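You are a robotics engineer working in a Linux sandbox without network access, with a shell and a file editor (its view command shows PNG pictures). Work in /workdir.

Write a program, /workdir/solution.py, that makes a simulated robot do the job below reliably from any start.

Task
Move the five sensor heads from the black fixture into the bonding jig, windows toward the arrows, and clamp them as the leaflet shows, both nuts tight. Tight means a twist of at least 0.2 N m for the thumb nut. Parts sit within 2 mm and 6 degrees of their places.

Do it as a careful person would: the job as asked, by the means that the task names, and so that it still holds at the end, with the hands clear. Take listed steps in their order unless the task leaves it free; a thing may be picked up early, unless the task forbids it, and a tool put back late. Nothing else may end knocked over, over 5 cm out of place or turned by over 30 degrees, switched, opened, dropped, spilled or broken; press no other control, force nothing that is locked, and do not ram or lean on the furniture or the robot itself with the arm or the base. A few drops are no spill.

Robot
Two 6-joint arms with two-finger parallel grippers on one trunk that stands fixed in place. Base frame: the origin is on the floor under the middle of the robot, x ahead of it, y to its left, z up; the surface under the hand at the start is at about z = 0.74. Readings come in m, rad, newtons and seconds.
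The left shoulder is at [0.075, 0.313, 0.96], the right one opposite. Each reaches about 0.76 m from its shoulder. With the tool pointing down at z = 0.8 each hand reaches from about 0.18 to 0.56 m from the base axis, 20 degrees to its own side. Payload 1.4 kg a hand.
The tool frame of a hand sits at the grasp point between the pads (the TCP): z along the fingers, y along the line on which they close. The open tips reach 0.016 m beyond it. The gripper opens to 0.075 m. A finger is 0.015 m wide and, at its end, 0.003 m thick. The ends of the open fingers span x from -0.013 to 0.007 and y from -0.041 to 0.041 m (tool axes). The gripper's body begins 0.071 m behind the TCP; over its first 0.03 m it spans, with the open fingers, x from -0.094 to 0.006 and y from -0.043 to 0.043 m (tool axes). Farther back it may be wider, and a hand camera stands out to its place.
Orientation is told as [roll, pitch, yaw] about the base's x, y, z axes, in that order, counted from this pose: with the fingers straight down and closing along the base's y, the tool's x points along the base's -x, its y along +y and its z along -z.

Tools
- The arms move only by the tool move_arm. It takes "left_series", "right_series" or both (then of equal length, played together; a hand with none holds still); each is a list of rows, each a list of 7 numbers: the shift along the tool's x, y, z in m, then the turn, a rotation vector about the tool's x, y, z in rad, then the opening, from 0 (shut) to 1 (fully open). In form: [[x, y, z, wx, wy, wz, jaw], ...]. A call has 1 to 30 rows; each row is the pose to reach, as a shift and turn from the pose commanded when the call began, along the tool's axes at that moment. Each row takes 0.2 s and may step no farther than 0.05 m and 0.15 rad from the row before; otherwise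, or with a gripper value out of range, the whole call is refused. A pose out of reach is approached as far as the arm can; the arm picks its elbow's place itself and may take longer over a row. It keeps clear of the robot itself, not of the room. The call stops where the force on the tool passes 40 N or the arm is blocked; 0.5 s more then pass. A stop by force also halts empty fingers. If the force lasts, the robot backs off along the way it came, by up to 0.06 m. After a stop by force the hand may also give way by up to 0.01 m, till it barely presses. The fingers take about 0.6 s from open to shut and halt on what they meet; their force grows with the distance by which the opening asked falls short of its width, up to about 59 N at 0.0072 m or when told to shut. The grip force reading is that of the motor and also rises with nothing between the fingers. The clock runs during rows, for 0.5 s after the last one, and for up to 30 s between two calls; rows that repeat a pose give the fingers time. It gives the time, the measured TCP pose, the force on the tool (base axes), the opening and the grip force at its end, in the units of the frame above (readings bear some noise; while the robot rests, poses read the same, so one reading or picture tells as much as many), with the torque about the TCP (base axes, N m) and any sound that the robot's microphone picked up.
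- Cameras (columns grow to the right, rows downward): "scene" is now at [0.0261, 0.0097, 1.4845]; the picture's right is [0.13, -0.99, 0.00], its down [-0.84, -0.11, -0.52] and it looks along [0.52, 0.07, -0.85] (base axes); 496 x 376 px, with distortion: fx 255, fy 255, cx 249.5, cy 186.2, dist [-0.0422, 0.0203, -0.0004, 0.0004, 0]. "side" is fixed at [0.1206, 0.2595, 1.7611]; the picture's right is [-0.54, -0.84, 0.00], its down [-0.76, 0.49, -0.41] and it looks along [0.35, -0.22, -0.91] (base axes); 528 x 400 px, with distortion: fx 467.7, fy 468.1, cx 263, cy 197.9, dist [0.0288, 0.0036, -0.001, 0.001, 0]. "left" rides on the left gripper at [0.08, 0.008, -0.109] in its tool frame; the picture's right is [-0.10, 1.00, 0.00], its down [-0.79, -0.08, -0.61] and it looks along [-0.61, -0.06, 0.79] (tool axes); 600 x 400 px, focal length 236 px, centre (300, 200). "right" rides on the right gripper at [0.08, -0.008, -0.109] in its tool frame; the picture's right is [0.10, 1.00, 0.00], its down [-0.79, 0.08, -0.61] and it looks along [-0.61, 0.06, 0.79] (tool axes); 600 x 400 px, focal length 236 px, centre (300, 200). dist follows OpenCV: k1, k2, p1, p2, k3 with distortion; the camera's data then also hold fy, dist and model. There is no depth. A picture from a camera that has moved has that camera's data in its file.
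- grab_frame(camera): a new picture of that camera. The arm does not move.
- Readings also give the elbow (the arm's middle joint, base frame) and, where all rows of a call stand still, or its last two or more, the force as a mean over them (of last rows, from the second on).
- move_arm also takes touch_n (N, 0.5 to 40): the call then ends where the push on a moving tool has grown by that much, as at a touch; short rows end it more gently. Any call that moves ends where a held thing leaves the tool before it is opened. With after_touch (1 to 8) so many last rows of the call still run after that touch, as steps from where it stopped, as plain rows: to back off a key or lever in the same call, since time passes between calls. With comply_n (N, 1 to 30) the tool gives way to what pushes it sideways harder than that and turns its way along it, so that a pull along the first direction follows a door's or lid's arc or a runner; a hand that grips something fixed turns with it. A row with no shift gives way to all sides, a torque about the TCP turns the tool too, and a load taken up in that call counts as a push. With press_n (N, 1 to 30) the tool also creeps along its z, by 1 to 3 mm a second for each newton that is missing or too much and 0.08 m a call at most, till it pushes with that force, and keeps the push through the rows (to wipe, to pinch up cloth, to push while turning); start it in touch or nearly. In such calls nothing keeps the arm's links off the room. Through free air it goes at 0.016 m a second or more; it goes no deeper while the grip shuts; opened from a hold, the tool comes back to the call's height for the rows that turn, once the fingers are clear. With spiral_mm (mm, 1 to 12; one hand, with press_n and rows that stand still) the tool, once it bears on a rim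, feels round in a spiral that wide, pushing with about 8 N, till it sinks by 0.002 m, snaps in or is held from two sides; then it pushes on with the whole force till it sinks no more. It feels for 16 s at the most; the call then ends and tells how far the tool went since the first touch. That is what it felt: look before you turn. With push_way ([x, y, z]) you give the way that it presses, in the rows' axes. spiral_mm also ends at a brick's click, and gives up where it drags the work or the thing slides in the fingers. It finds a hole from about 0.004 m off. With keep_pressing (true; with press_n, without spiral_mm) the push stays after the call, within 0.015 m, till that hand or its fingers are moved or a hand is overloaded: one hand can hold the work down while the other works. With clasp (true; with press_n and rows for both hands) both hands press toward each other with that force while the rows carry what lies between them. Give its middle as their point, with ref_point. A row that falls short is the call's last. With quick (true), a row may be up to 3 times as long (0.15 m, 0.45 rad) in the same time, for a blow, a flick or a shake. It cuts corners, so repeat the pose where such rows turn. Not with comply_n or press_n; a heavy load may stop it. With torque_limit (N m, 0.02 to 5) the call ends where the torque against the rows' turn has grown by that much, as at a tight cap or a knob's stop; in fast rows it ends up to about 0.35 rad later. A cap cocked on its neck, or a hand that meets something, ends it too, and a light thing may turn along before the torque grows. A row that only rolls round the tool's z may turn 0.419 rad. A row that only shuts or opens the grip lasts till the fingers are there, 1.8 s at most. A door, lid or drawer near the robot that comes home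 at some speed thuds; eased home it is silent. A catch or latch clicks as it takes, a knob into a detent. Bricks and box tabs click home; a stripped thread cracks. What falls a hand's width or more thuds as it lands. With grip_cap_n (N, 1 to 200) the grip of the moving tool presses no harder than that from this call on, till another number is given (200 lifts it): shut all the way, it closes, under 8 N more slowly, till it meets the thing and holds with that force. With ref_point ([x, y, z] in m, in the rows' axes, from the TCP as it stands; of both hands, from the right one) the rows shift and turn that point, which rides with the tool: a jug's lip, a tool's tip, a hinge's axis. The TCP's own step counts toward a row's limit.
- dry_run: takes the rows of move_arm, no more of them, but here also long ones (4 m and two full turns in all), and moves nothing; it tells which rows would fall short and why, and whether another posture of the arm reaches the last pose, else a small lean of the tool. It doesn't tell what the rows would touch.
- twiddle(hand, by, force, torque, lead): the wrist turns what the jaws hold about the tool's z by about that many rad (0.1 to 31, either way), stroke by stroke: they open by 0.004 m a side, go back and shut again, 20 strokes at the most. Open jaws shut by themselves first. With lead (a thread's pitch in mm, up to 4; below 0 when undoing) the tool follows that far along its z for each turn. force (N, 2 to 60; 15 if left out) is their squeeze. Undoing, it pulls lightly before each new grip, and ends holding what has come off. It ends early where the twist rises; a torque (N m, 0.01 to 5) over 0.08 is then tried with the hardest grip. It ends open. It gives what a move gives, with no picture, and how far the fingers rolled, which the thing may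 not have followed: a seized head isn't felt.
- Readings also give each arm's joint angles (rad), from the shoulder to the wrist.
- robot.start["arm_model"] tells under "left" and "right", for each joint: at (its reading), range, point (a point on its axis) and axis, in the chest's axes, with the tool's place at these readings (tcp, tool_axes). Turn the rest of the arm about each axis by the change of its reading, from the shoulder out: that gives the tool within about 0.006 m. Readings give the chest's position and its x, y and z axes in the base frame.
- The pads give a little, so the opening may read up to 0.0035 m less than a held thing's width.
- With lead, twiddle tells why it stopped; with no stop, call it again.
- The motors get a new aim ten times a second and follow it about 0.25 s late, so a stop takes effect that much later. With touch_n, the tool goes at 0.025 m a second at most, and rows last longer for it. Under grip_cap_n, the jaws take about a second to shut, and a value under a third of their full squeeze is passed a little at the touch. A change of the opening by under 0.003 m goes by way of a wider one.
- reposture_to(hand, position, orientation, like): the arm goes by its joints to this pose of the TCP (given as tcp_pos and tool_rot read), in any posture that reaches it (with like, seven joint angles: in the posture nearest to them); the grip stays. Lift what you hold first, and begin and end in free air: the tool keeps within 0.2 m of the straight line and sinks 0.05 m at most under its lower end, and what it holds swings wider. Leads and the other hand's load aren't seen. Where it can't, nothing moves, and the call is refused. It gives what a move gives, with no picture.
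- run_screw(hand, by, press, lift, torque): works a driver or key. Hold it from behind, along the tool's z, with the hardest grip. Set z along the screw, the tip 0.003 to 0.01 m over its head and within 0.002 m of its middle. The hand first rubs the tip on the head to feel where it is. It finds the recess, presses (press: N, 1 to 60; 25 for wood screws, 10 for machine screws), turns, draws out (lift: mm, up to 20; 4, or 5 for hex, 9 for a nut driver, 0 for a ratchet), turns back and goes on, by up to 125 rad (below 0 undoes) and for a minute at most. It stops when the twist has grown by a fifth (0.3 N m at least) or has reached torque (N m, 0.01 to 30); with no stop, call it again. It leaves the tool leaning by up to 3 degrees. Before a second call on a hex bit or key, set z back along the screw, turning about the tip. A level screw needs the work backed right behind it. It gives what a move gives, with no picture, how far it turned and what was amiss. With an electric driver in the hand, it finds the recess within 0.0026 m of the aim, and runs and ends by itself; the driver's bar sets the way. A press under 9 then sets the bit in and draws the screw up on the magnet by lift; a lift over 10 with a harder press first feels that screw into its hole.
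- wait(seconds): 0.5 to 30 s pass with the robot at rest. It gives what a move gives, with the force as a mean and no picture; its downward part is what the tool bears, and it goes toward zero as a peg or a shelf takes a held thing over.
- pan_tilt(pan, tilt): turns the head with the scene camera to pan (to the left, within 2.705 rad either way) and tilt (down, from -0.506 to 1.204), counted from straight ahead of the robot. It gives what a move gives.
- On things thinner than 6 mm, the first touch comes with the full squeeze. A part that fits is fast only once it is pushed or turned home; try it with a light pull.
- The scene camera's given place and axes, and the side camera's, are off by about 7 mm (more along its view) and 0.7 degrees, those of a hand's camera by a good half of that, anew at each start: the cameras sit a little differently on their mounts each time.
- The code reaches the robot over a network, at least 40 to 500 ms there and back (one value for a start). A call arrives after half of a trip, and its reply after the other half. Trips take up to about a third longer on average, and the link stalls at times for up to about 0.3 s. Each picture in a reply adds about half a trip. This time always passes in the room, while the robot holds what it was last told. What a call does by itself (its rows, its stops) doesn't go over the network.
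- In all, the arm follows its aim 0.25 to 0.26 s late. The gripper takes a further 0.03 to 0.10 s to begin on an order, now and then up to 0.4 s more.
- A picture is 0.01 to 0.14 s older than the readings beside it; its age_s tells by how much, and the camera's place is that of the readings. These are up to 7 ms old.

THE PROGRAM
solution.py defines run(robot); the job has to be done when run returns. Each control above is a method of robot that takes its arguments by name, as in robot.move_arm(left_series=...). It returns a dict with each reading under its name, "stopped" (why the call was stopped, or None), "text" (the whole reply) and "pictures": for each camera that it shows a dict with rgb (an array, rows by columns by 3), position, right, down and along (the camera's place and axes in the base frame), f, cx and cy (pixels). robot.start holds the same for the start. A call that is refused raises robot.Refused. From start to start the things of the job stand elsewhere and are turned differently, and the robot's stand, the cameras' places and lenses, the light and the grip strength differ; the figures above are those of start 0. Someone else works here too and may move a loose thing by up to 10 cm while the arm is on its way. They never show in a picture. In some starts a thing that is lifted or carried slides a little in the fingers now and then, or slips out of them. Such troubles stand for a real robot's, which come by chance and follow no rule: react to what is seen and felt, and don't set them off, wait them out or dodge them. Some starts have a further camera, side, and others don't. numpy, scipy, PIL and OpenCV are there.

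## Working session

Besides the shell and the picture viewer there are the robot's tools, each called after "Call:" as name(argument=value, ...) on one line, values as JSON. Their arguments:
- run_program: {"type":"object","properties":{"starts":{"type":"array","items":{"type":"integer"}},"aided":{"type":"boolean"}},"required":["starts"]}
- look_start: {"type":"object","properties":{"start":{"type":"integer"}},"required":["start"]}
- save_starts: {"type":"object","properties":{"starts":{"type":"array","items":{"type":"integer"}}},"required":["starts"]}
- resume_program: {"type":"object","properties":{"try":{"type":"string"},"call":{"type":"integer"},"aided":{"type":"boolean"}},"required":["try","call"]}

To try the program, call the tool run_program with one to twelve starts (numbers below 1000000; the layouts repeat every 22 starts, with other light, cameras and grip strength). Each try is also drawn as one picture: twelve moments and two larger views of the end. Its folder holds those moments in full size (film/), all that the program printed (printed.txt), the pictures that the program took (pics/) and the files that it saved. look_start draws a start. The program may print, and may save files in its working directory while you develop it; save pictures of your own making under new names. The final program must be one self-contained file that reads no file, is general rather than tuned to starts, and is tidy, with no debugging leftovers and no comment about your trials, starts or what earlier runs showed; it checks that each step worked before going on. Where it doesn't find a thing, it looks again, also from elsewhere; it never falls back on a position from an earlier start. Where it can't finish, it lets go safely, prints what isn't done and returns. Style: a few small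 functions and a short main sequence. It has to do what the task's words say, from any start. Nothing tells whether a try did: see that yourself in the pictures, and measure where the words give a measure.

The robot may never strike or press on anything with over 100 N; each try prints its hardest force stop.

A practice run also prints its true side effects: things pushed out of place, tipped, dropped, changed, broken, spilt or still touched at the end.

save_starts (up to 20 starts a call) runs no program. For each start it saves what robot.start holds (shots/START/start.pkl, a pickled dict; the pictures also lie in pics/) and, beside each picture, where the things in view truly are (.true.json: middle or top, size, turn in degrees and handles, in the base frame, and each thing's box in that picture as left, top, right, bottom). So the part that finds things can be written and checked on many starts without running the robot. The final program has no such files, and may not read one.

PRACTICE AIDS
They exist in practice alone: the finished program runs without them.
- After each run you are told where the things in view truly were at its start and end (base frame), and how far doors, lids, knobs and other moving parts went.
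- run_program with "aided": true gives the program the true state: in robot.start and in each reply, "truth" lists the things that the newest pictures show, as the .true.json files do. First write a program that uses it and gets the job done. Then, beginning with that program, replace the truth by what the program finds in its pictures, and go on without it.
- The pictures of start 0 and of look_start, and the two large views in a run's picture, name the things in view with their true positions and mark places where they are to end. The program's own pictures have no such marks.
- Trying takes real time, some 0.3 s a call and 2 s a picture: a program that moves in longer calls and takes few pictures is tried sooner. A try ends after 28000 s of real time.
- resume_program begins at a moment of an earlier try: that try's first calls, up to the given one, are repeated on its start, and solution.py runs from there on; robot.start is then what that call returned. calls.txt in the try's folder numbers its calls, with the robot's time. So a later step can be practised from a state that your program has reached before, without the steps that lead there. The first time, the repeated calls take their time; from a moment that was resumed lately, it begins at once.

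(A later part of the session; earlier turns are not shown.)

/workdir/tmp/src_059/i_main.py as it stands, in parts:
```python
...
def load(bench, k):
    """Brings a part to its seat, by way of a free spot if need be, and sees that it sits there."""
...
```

View /workdir/tmp/m201.png

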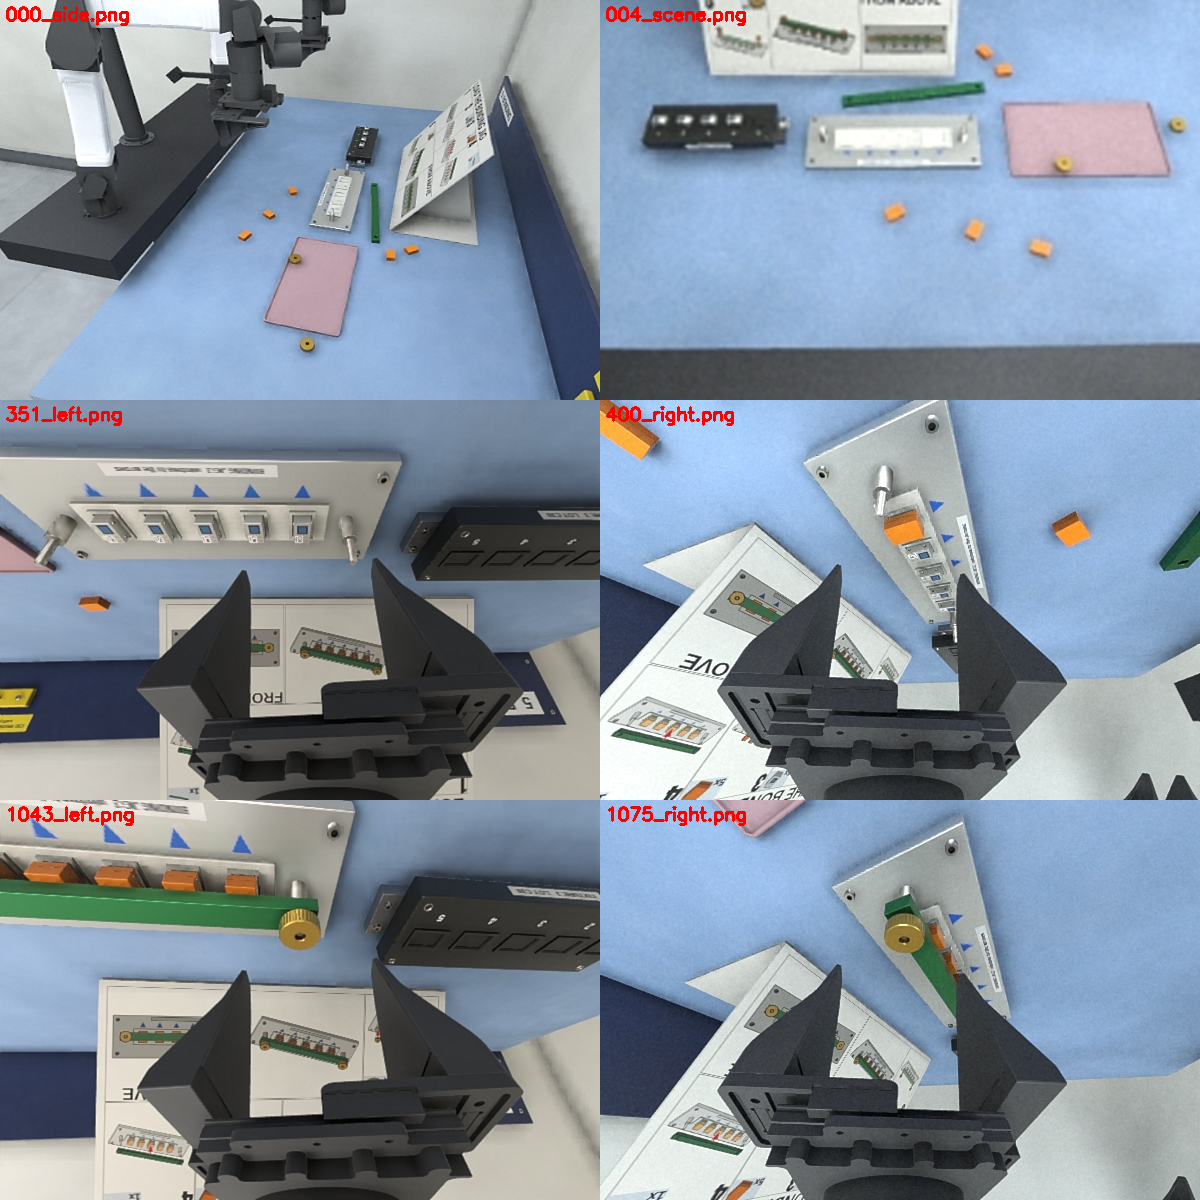

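View /workdir/runs/062_start201/pics/000_side.png

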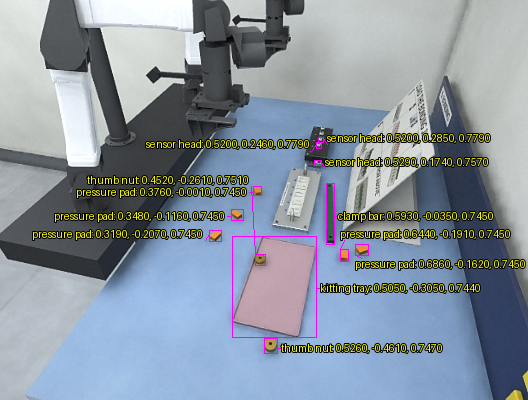

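```bash
cd /workdir && cat > tmp/m201.py <<'E'
import cv2,numpy as np,glob,os
P='runs/061_start201/pics/'
a=cv2.imread(P+'351_left.png')[60:170,60:360]
a=cv2.resize(a,None,fx=4,fy=4,interpolation=cv2.INTER_CUBIC)
b=cv2.imread(P+'1043_left.png')[10:160,0:360]
b=cv2.resize(b,(1200,500),interpolation=cv2.INTER_CUBIC)
cv2.imwrite('tmp/m201.png',np.vstack([a,b]))
ims=[]
for s in range(192,204):
    fs=sorted(glob.glob(f'runs/061_start{s}/pics/*_left.png'),key=lambda f:int(os.path.basename(f).split('_')[0]))
    a=cv2.resize(cv2.imread(fs[-1])[:260],(480,208)); cv2.putText(a,str(s),(5,200),0,.7,(0,0,255),2)
    ims.append(a)
cv2.imwrite('tmp/m061.png',np.vstack([np.hstack(ims[i:i+3]) for i in range(0,12,3)]))
E
python3 tmp/m201.py; cmp solution.py runs/061_start201/solution.py && cmp solution.py tmp/solution_059.py && echo same; cat runs/061_start*/printed.txt | sort | cut -c1-70 | uniq -c; cat runs/059_start*/printed.txt | sort | cut -c1-110 | uniq -c
```

```text
same
     12 Done: five sensor heads are clamped in the jig, and both nuts are tigh
      3 Setback: not all parts are within easy reach.
      2 Setback: the clamp bar is not where it was.
      4 Setback: the fingers did not shut on the sensor head.
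      1 Setback: the left arm stopped: stopped in row 4 (left hand): the held 
      1 Setback: the left arm stopped: stopped in row 8 (left hand): the held 
      1 Setback: the pressure pad is not where it was.
      1 Setback: the right arm stopped: stopped in row 11 (right hand): the he
      1 Setback: the sensor head does not sit right.
      1 Setback: the thumb nut is not where it was.
     12 Done: five sensor heads are clamped in the jig, and both nuts are tight.
      2 Setback: not all parts are within easy reach.
      3 Setback: the fingers did not shut on the sensor head.
      1 Setback: the fingers did not shut on the thumb nut.
      1 Setback: the left arm stopped: stopped in row 10 (left hand): the held thing left the tool; the commanded pose
      2 Setback: the left arm stopped: stopped in row 11 (left hand): the held thing left the tool; the commanded pose
      1 Setback: the left arm stopped: stopped in row 8 (left hand): the held thing left the tool; the commanded pose 
      3 Setback: the pressure pad is not where it was.
      1 Setback: the right arm stopped: stopped in row 1 (right hand): the held thing left the tool; the commanded pos
      1 Setback: the right arm stopped: stopped in row 12 (right hand): the held thing left the tool; the commanded po
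      2 Setback: the sensor head does not go into its seat.
      1 Setback: the sensor head does not sit right.
      4 Setback: the sensor head is not where it was.
      2 Setback: the thumb nut is not where it was.
```

View /workdir/tmp/m201.png

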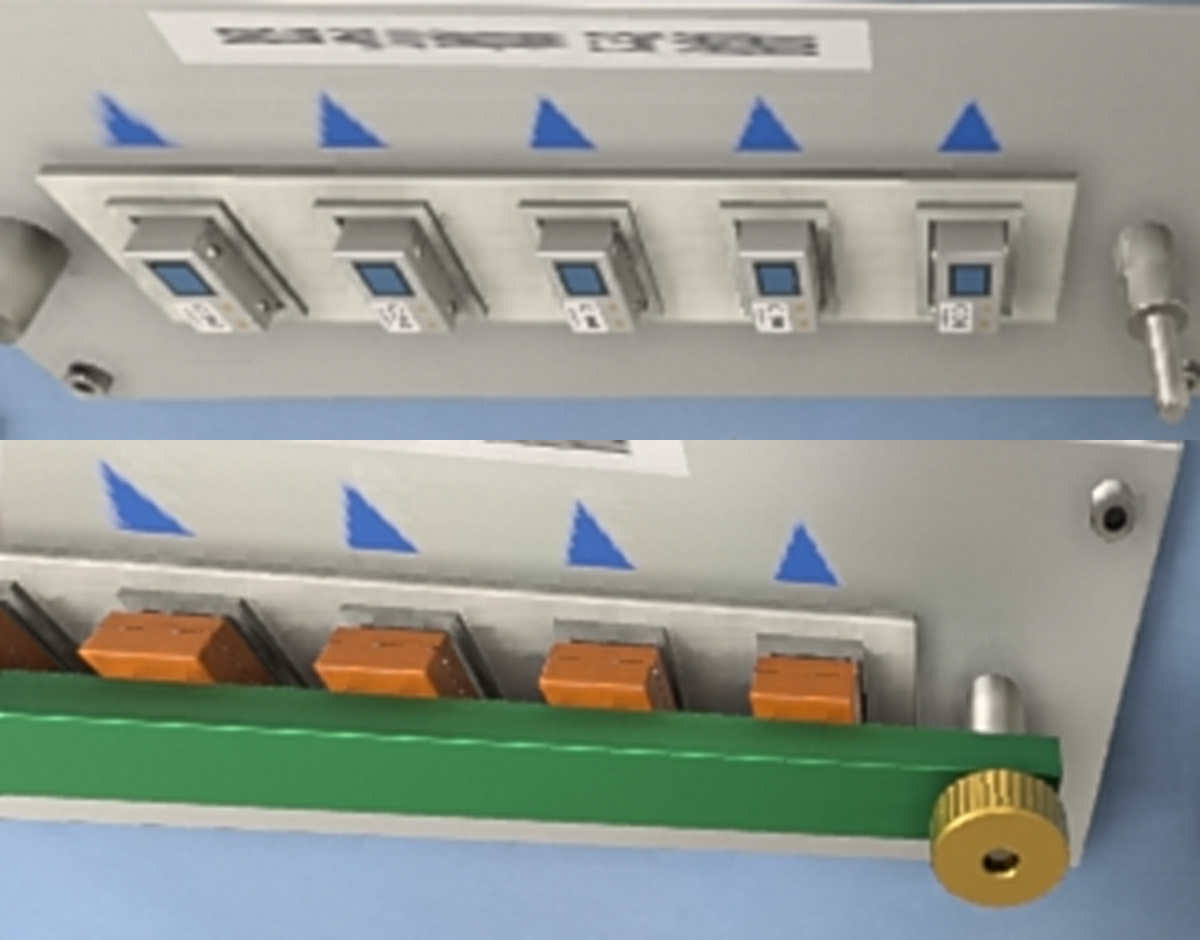

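View /workdir/tmp/m061.png

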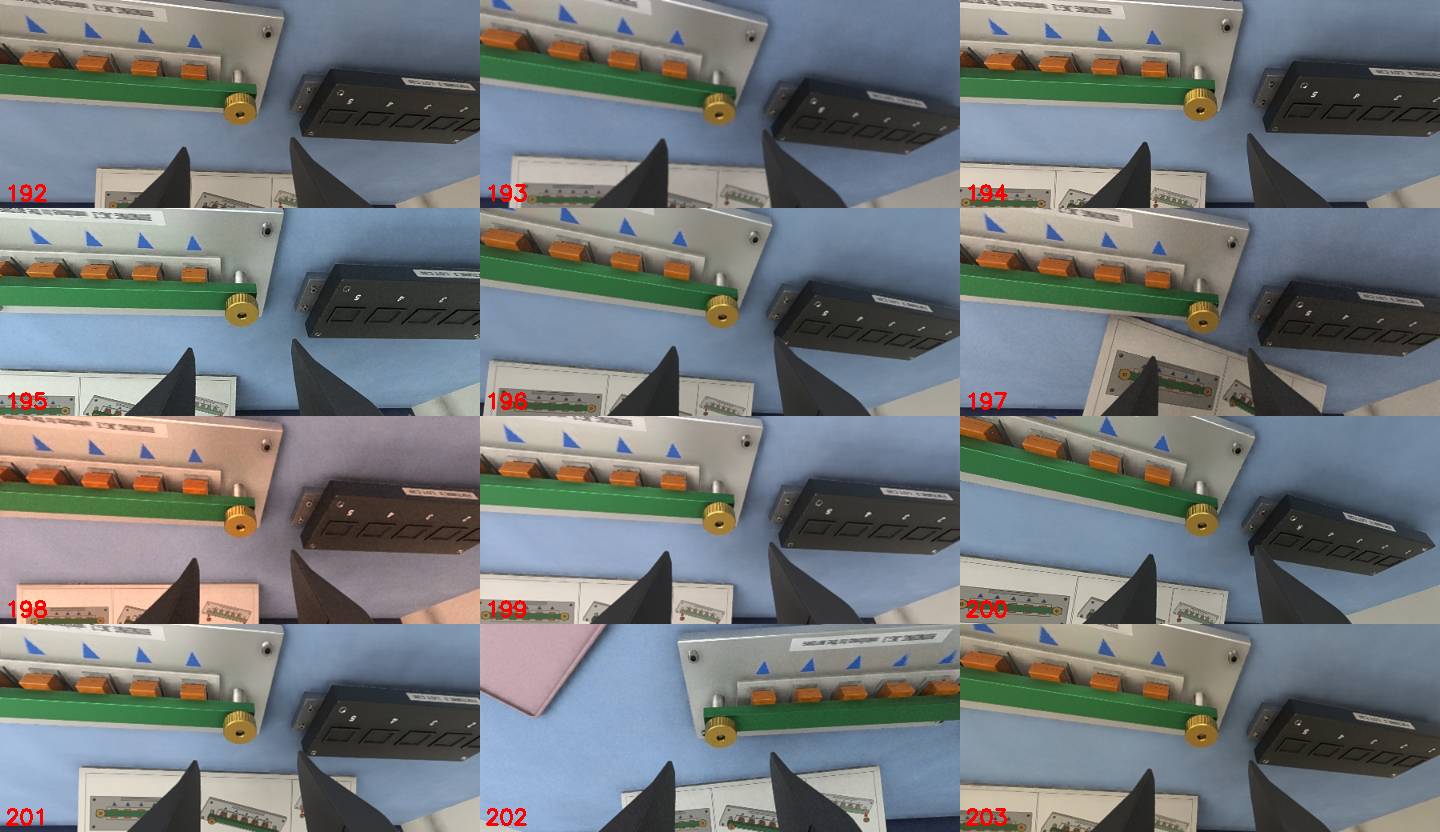

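```bash
cd /workdir && cat > tmp/m197.py <<'E'
import cv2,numpy as np,glob,os
fs=sorted(glob.glob('runs/061_start197/pics/*_scene.png'),key=lambda f:int(os.path.basename(f).split('_')[0]))
ims=[]
for f in (fs[1],fs[-1]):
    a=cv2.resize(cv2.imread(f)[60:300,90:410],None,fx=2,fy=2,interpolation=cv2.INTER_CUBIC); cv2.putText(a,os.path.basename(f),(5,20),0,.6,(0,0,255),2); ims.append(a)
fl=sorted(glob.glob('runs/061_start197/film/*.png'))
b=[cv2.imread(f) for f in (fl[0],fl[-1])]
cv2.imwrite('tmp/m197.png',np.vstack([np.hstack(ims),np.hstack(b)]))
E
python3 tmp/m197.py; grep -c "left the tool" runs/059_start*/printed.txt runs/061_start*/printed.txt | grep -v ":0"
```

```text
runs/059_start145/printed.txt:2
runs/059_start146/printed.txt:1
runs/059_start148/printed.txt:1
runs/059_start153/printed.txt:1
runs/059_start155/printed.txt:1
runs/061_start194/printed.txt:1
runs/061_start196/printed.txt:1
runs/061_start200/printed.txt:1
```

View /workdir/tmp/m197.png

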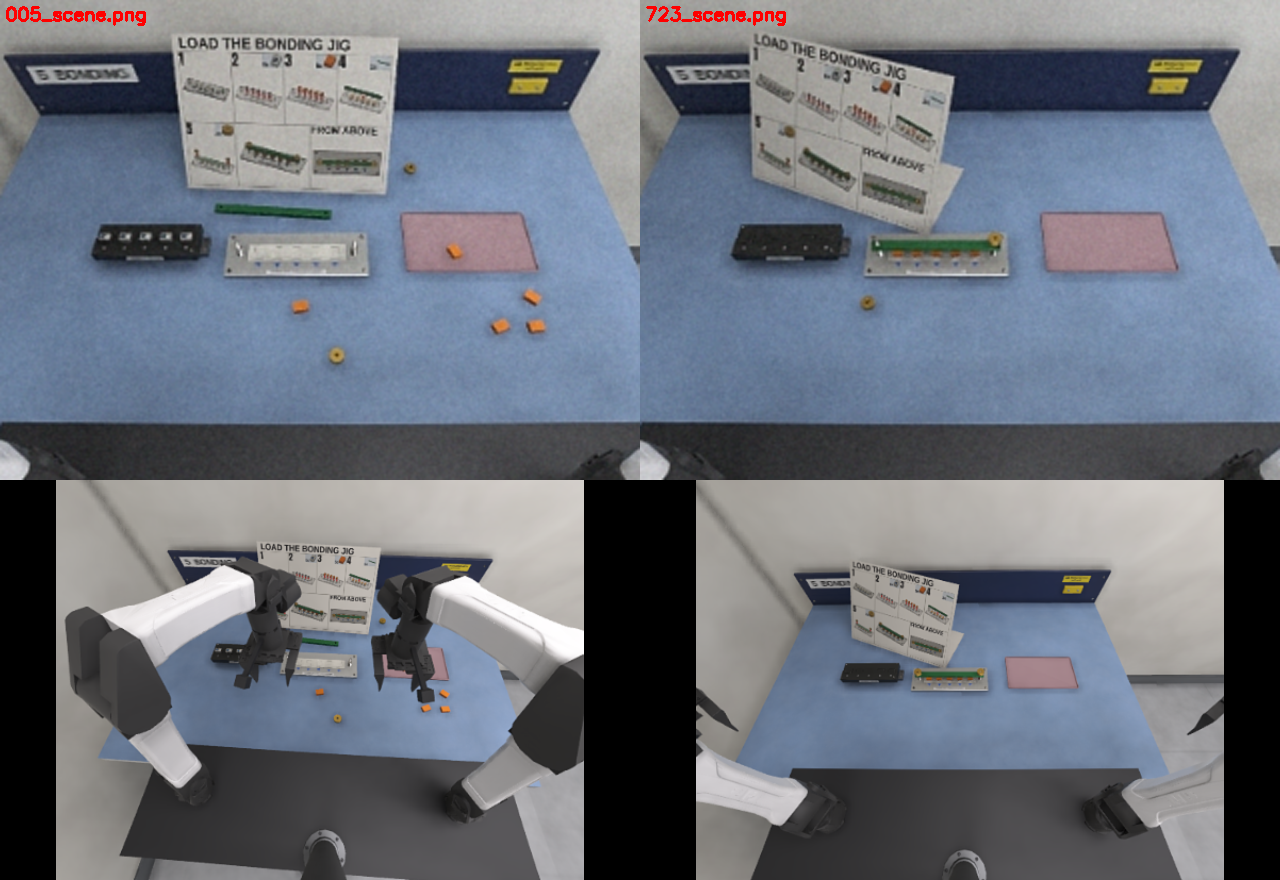

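```bash
cd /workdir && cat > tmp/m197.py <<'E'
import cv2,numpy as np,glob,os
fs=sorted(glob.glob('runs/061_start197/pics/*_scene.png'),key=lambda f:int(os.path.basename(f).split('_')[0]))
ims=[]
for f in fs[1:21]:
    a=cv2.imread(f)[60:260,90:410].copy(); cv2.putText(a,os.path.basename(f),(5,195),0,.5,(0,0,255),1); ims.append(a)
while len(ims)%4: ims.append(ims[0]*0)
cv2.imwrite('tmp/m197.png',np.vstack([np.hstack(ims[i:i+4]) for i in range(0,len(ims),4)]))
E
python3 tmp/m197.py; ls runs/061_start197/pics | grep png | sort -n | head -90 | tr '\n' ' '
```

```text
000_left.png 000_right.png 000_scene.png 000_side.png 005_scene.png 009_left.png 011_left.png 014_left.png 016_left.png 019_left.png 021_left.png 028_right.png 031_right.png 033_right.png 036_right.png 038_right.png 041_right.png 045_scene.png 049_left.png 053_left.png 056_left.png 059_left.png 061_left.png 065_left.png 068_left.png 072_left.png 075_left.png 078_left.png 097_right.png 100_right.png 102_right.png 105_right.png 108_right.png 121_scene.png 124_left.png 127_left.png 130_left.png 133_left.png 135_left.png 137_left.png 143_left.png 146_left.png 148_left.png 151_left.png 153_left.png 162_right.png 164_right.png 167_scene.png 169_left.png 171_left.png 175_left.png 178_left.png 180_left.png 186_left.png 188_left.png 190_left.png 192_left.png 195_left.png 197_left.png 202_left.png 204_left.png 208_scene.png 210_left.png 213_left.png 216_left.png 218_left.png 224_left.png 227_left.png 229_left.png 231_left.png 233_left.png 237_left.png 239_left.png 241_left.png 246_left.png 249_left.png 252_scene.png 254_left.png 257_left.png 260_left.png 263_left.png 265_left.png 271_left.png 274_left.png 276_left.png 278_left.png 281_left.png 283_left.png 288_left.png 290_left.png 
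```

View /workdir/tmp/m197.png

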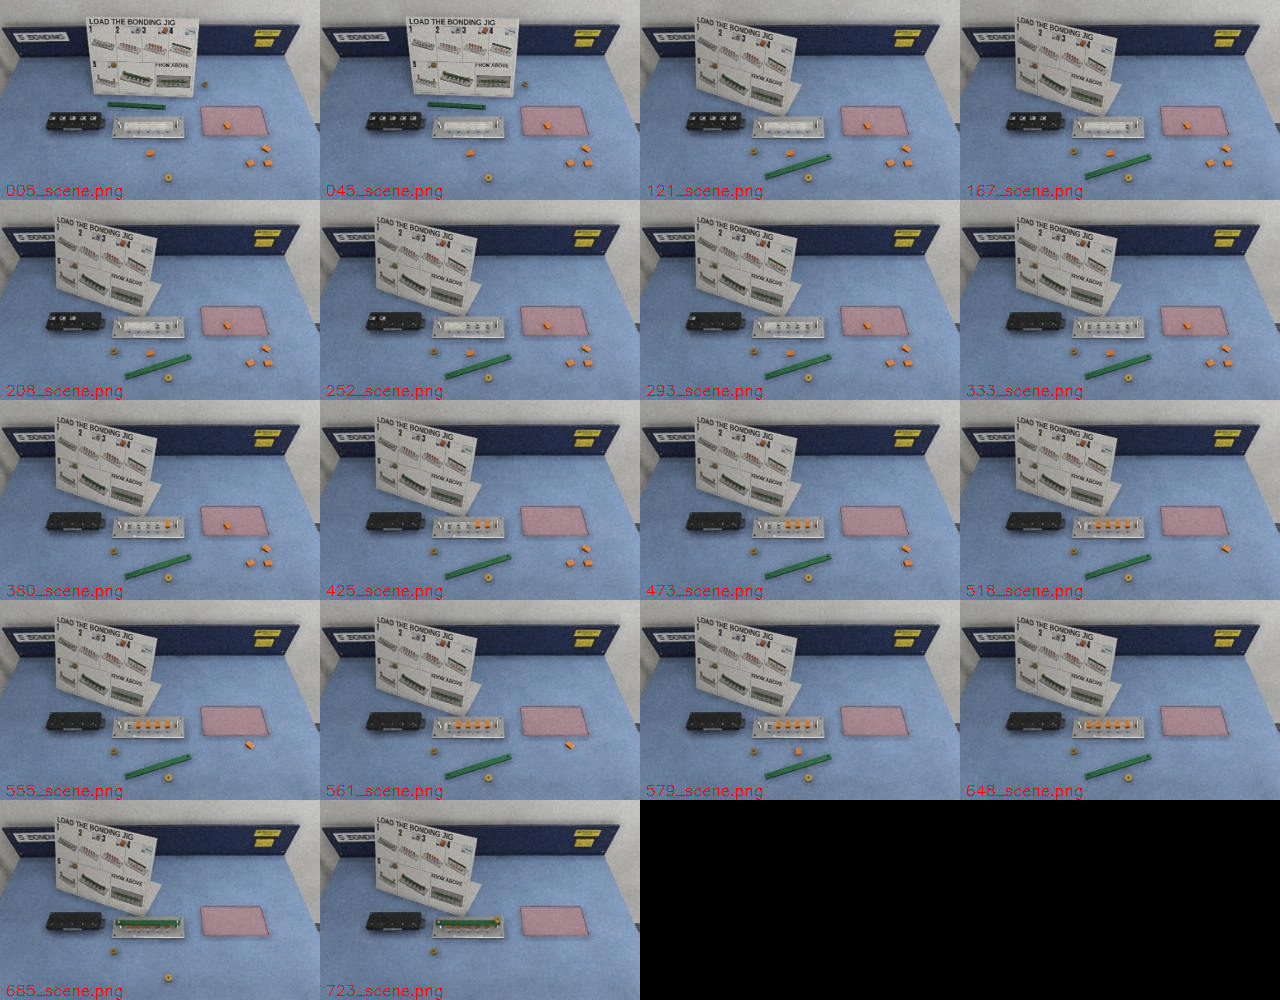

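```bash
cd /workdir && cat > tmp/m197.py <<'E'
import cv2,numpy as np,glob,os,json
P='runs/061_start197/pics/'
ns='049_left 053_left 056_left 059_left 061_left 065_left 068_left 072_left 075_left 078_left 097_right 100_right 102_right 105_right 108_right'.split()
ims=[]
for n in ns:
    a=cv2.resize(cv2.imread(P+n+'.png'),(450,300)); cv2.putText(a,n,(5,20),0,.6,(0,0,255),2); ims.append(a)
    j=json.load(open(P+n+'.json')); print(n,{k:np.round(v,3).tolist() for k,v in j.items() if k in('position','along')})
cv2.imwrite('tmp/m197.png',np.vstack([np.hstack(ims[i:i+3]) for i in range(0,len(ims),3)]))
E
python3 tmp/m197.py; sed -n 38,122p runs/061_start197/calls.txt | tr '\n' ';'; ls runs/061_start197/film
```

```text
049_left {'position': [0.469, 0.144, 0.918], 'along': [0.82, -0.321, -0.474]}
053_left {'position': [0.597, 0.221, 0.848], 'along': [0.065, -0.89, -0.451]}
056_left {'position': [0.598, 0.219, 0.85], 'along': [0.064, -0.892, -0.447]}
059_left {'position': [0.596, 0.22, 0.836], 'along': [0.053, -0.889, -0.455]}
061_left {'position': [0.6, 0.219, 0.855], 'along': [0.069, -0.894, -0.444]}
065_left {'position': [0.602, 0.218, 0.858], 'along': [0.07, -0.896, -0.438]}
068_left {'position': [0.599, 0.219, 0.857], 'along': [0.058, -0.893, -0.446]}
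072_left {'position': [0.597, 0.22, 0.854], 'along': [0.056, -0.892, -0.449]}
075_left {'position': [0.599, 0.22, 0.854], 'along': [0.064, -0.892, -0.446]}
078_left {'position': [0.595, 0.22, 0.833], 'along': [0.046, -0.887, -0.46]}
097_right {'position': [0.529, -0.217, 0.871], 'along': [0.93, 0.192, -0.313]}
100_right {'position': [0.58, -0.19, 0.783], 'along': [0.998, 0.056, 0.009]}
102_right {'position': [0.581, -0.192, 0.783], 'along': [0.999, 0.038, 0.013]}
105_right {'position': [0.583, -0.19, 0.784], 'along': [1.0, 0.022, 0.023]}
108_right {'position': [0.578, -0.191, 0.769], 'along': [1.0, 0.021, -0.006]}
38 86.8 s grab_frame;39 91.2 s move_arm;40 94.1 s move_arm;41 94.3 s grab_frame;42 96.2 s move_arm;43 97.3 s move_arm;44 97.6 s grab_frame;45 100.3 s move_arm;46 100.5 s grab_frame;47 103.2 s move_arm;48 103.4 s grab_frame;49 105.1 s move_arm;50 106.2 s move_arm;51 106.5 s grab_frame;52 108.3 s move_arm;53 109.5 s move_arm;54 109.7 s grab_frame;55 111.5 s move_arm;56 112.6 s move_arm;57 112.9 s grab_frame;58 114.6 s move_arm;59 115.7 s move_arm;60 115.9 s grab_frame;61 118.9 s move_arm;62 119.1 s grab_frame;63 122.2 s move_arm;64 124.1 s move_arm;65 126.9 s move_arm;66 128.8 s move_arm;67 130.7 s move_arm;68 133.8 s move_arm;69 137.0 s move_arm;70 139.3 s move_arm;71 141.8 s move_arm;72 144.4 s move_arm;73 148.9 s move_arm;74 153.3 s move_arm;75 156.4 s move_arm;76 159.6 s move_arm;77 159.8 s grab_frame;78 167.1 s move_arm;79 167.3 s grab_frame;80 170.2 s move_arm;81 170.4 s grab_frame;82 172.3 s move_arm;83 173.4 s move_arm;84 173.7 s grab_frame;85 176.3 s move_arm;86 176.6 s grab_frame;87 179.8 s move_arm;88 181.8 s move_arm;89 183.3 s move_arm;90 186.9 s move_arm;91 190.2 s move_arm;92 192.3 s move_arm;93 194.9 s move_arm;94 197.1 s move_arm;95 201.8 s move_arm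;96 206.4 s move_arm;97 206.6 s grab_frame;98 210.0 s move_arm;99 212.9 s move_arm;100 213.1 s grab_frame;101 219.8 s move_arm;102 220.0 s grab_frame;103 221.5 s move_arm;104 222.6 s move_arm;105 222.9 s grab_frame;106 225.4 s move_arm;107 226.7 s move_arm;108 227.0 s grab_frame;109 228.7 s move_arm;110 228.9 s grab_frame;111 230.6 s move_arm;112 230.9 s grab_frame;113 233.8 s move_arm;114 235.9 s move_arm;115 239.9 s move_arm;116 243.4 s move_arm;117 243.6 s grab_frame;118 246.4 s move_arm;119 246.7 s grab_frame;120 248.9 s move_arm;121 249.1 s grab_frame;122 250.6 s move_arm;00_0s.png
01_80s.png
02_176s.png
03_276s.png
04_482s.png
05_700s.png
06_885s.png
07_1158s.png
08_1392s.png
09_1629s.png
10_1906s.png
11_2184s.png
```

View /workdir/tmp/m197.png

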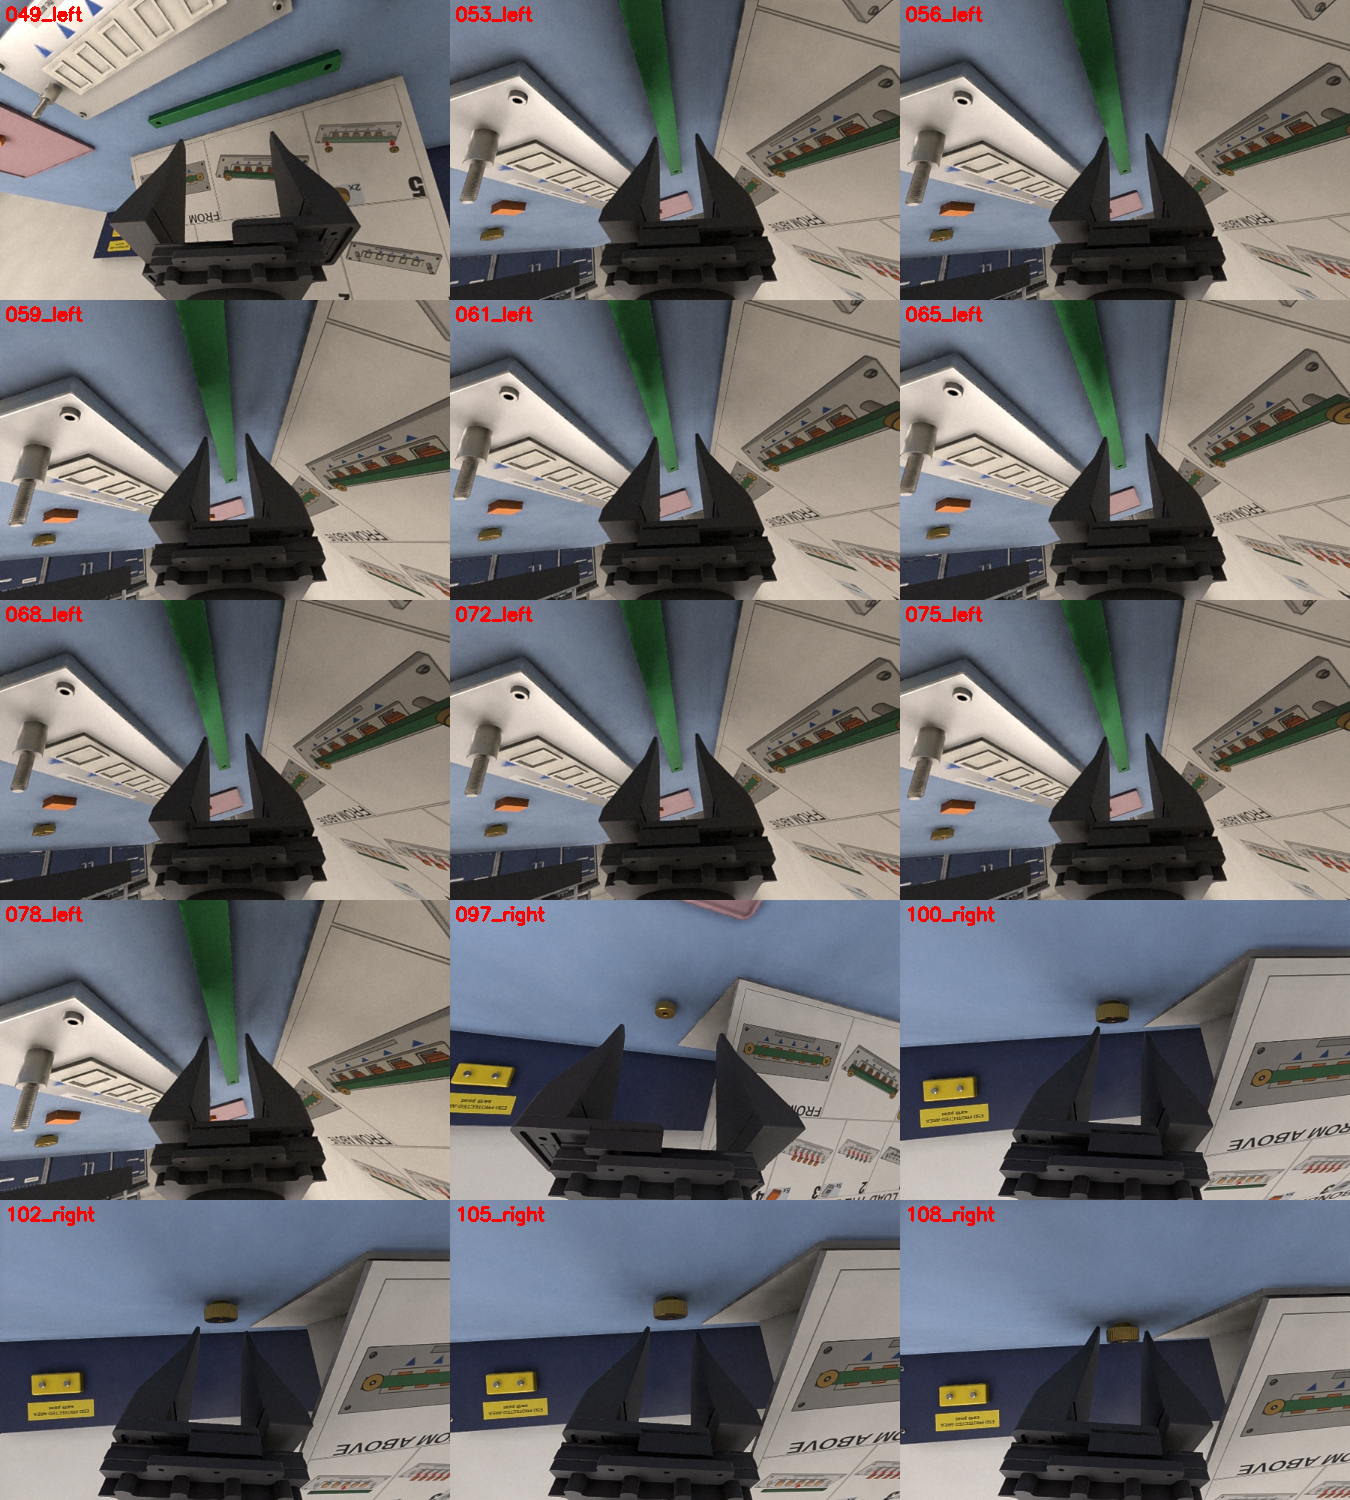

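```bash
cd /workdir && cat > tmp/leafchk.py <<'E'
import cv2,numpy as np,glob,os,sys
rows=[]
dirs=sorted(d for r in sys.argv[1:] for d in glob.glob(f'runs/{r}_start*'))
for d in dirs:
    fs=sorted(glob.glob(d+'/pics/*_scene.png'),key=lambda f:int(os.path.basename(f).split('_')[0]))
    if len(fs)<3: continue
    a,b=[cv2.imread(f) for f in (fs[1],fs[-1])]
    g=[cv2.cvtColor(x,cv2.COLOR_BGR2GRAY) for x in (a,b)]
    m=np.dstack([g[0],g[1],g[0]])[50:230,100:400].copy()
    cv2.putText(m,d[5:],(3,175),0,.45,(0,0,255),1); rows.append(m)
while len(rows)%6: rows.append(rows[0]*0)
cv2.imwrite('tmp/leaf.png',np.vstack([np.hstack(rows[i:i+6]) for i in range(0,len(rows),6)]))
E
python3 tmp/leafchk.py 059 060 061; ls src; wc -l src/*; grep -n -i "leaflet" solution.py
```

```text
a_geom.py
b_vision.py
c_arm.py
d_cal.py
e_survey.py
f_plan.py
g_bench.py
h_handle.py
i_main.py
   71 src/a_geom.py
  291 src/b_vision.py
  289 src/c_arm.py
   49 src/d_cal.py
  126 src/e_survey.py
  142 src/f_plan.py
   80 src/g_bench.py
  425 src/h_handle.py
  162 src/i_main.py
 1635 total
779:def find_leaflet(view):
780:    """The body of the leaflet's stand, from the near edge of its big white face."""
794:    """The fixture, the tray and the leaflet: what the hands must clear and what parts may lie on."""
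797:        self.leaflet, self.blocks, self.rims = find_leaflet(view), list(JIG_BLOCKS), []
833:                if not any(hidden(solid(body), eye, T[None, :3, 3], 3 * MM)[0] for body in self.leaflet)]
1042:        return [solid(body) for body in scenery.blocks + scenery.rims + scenery.leaflet + things]
```

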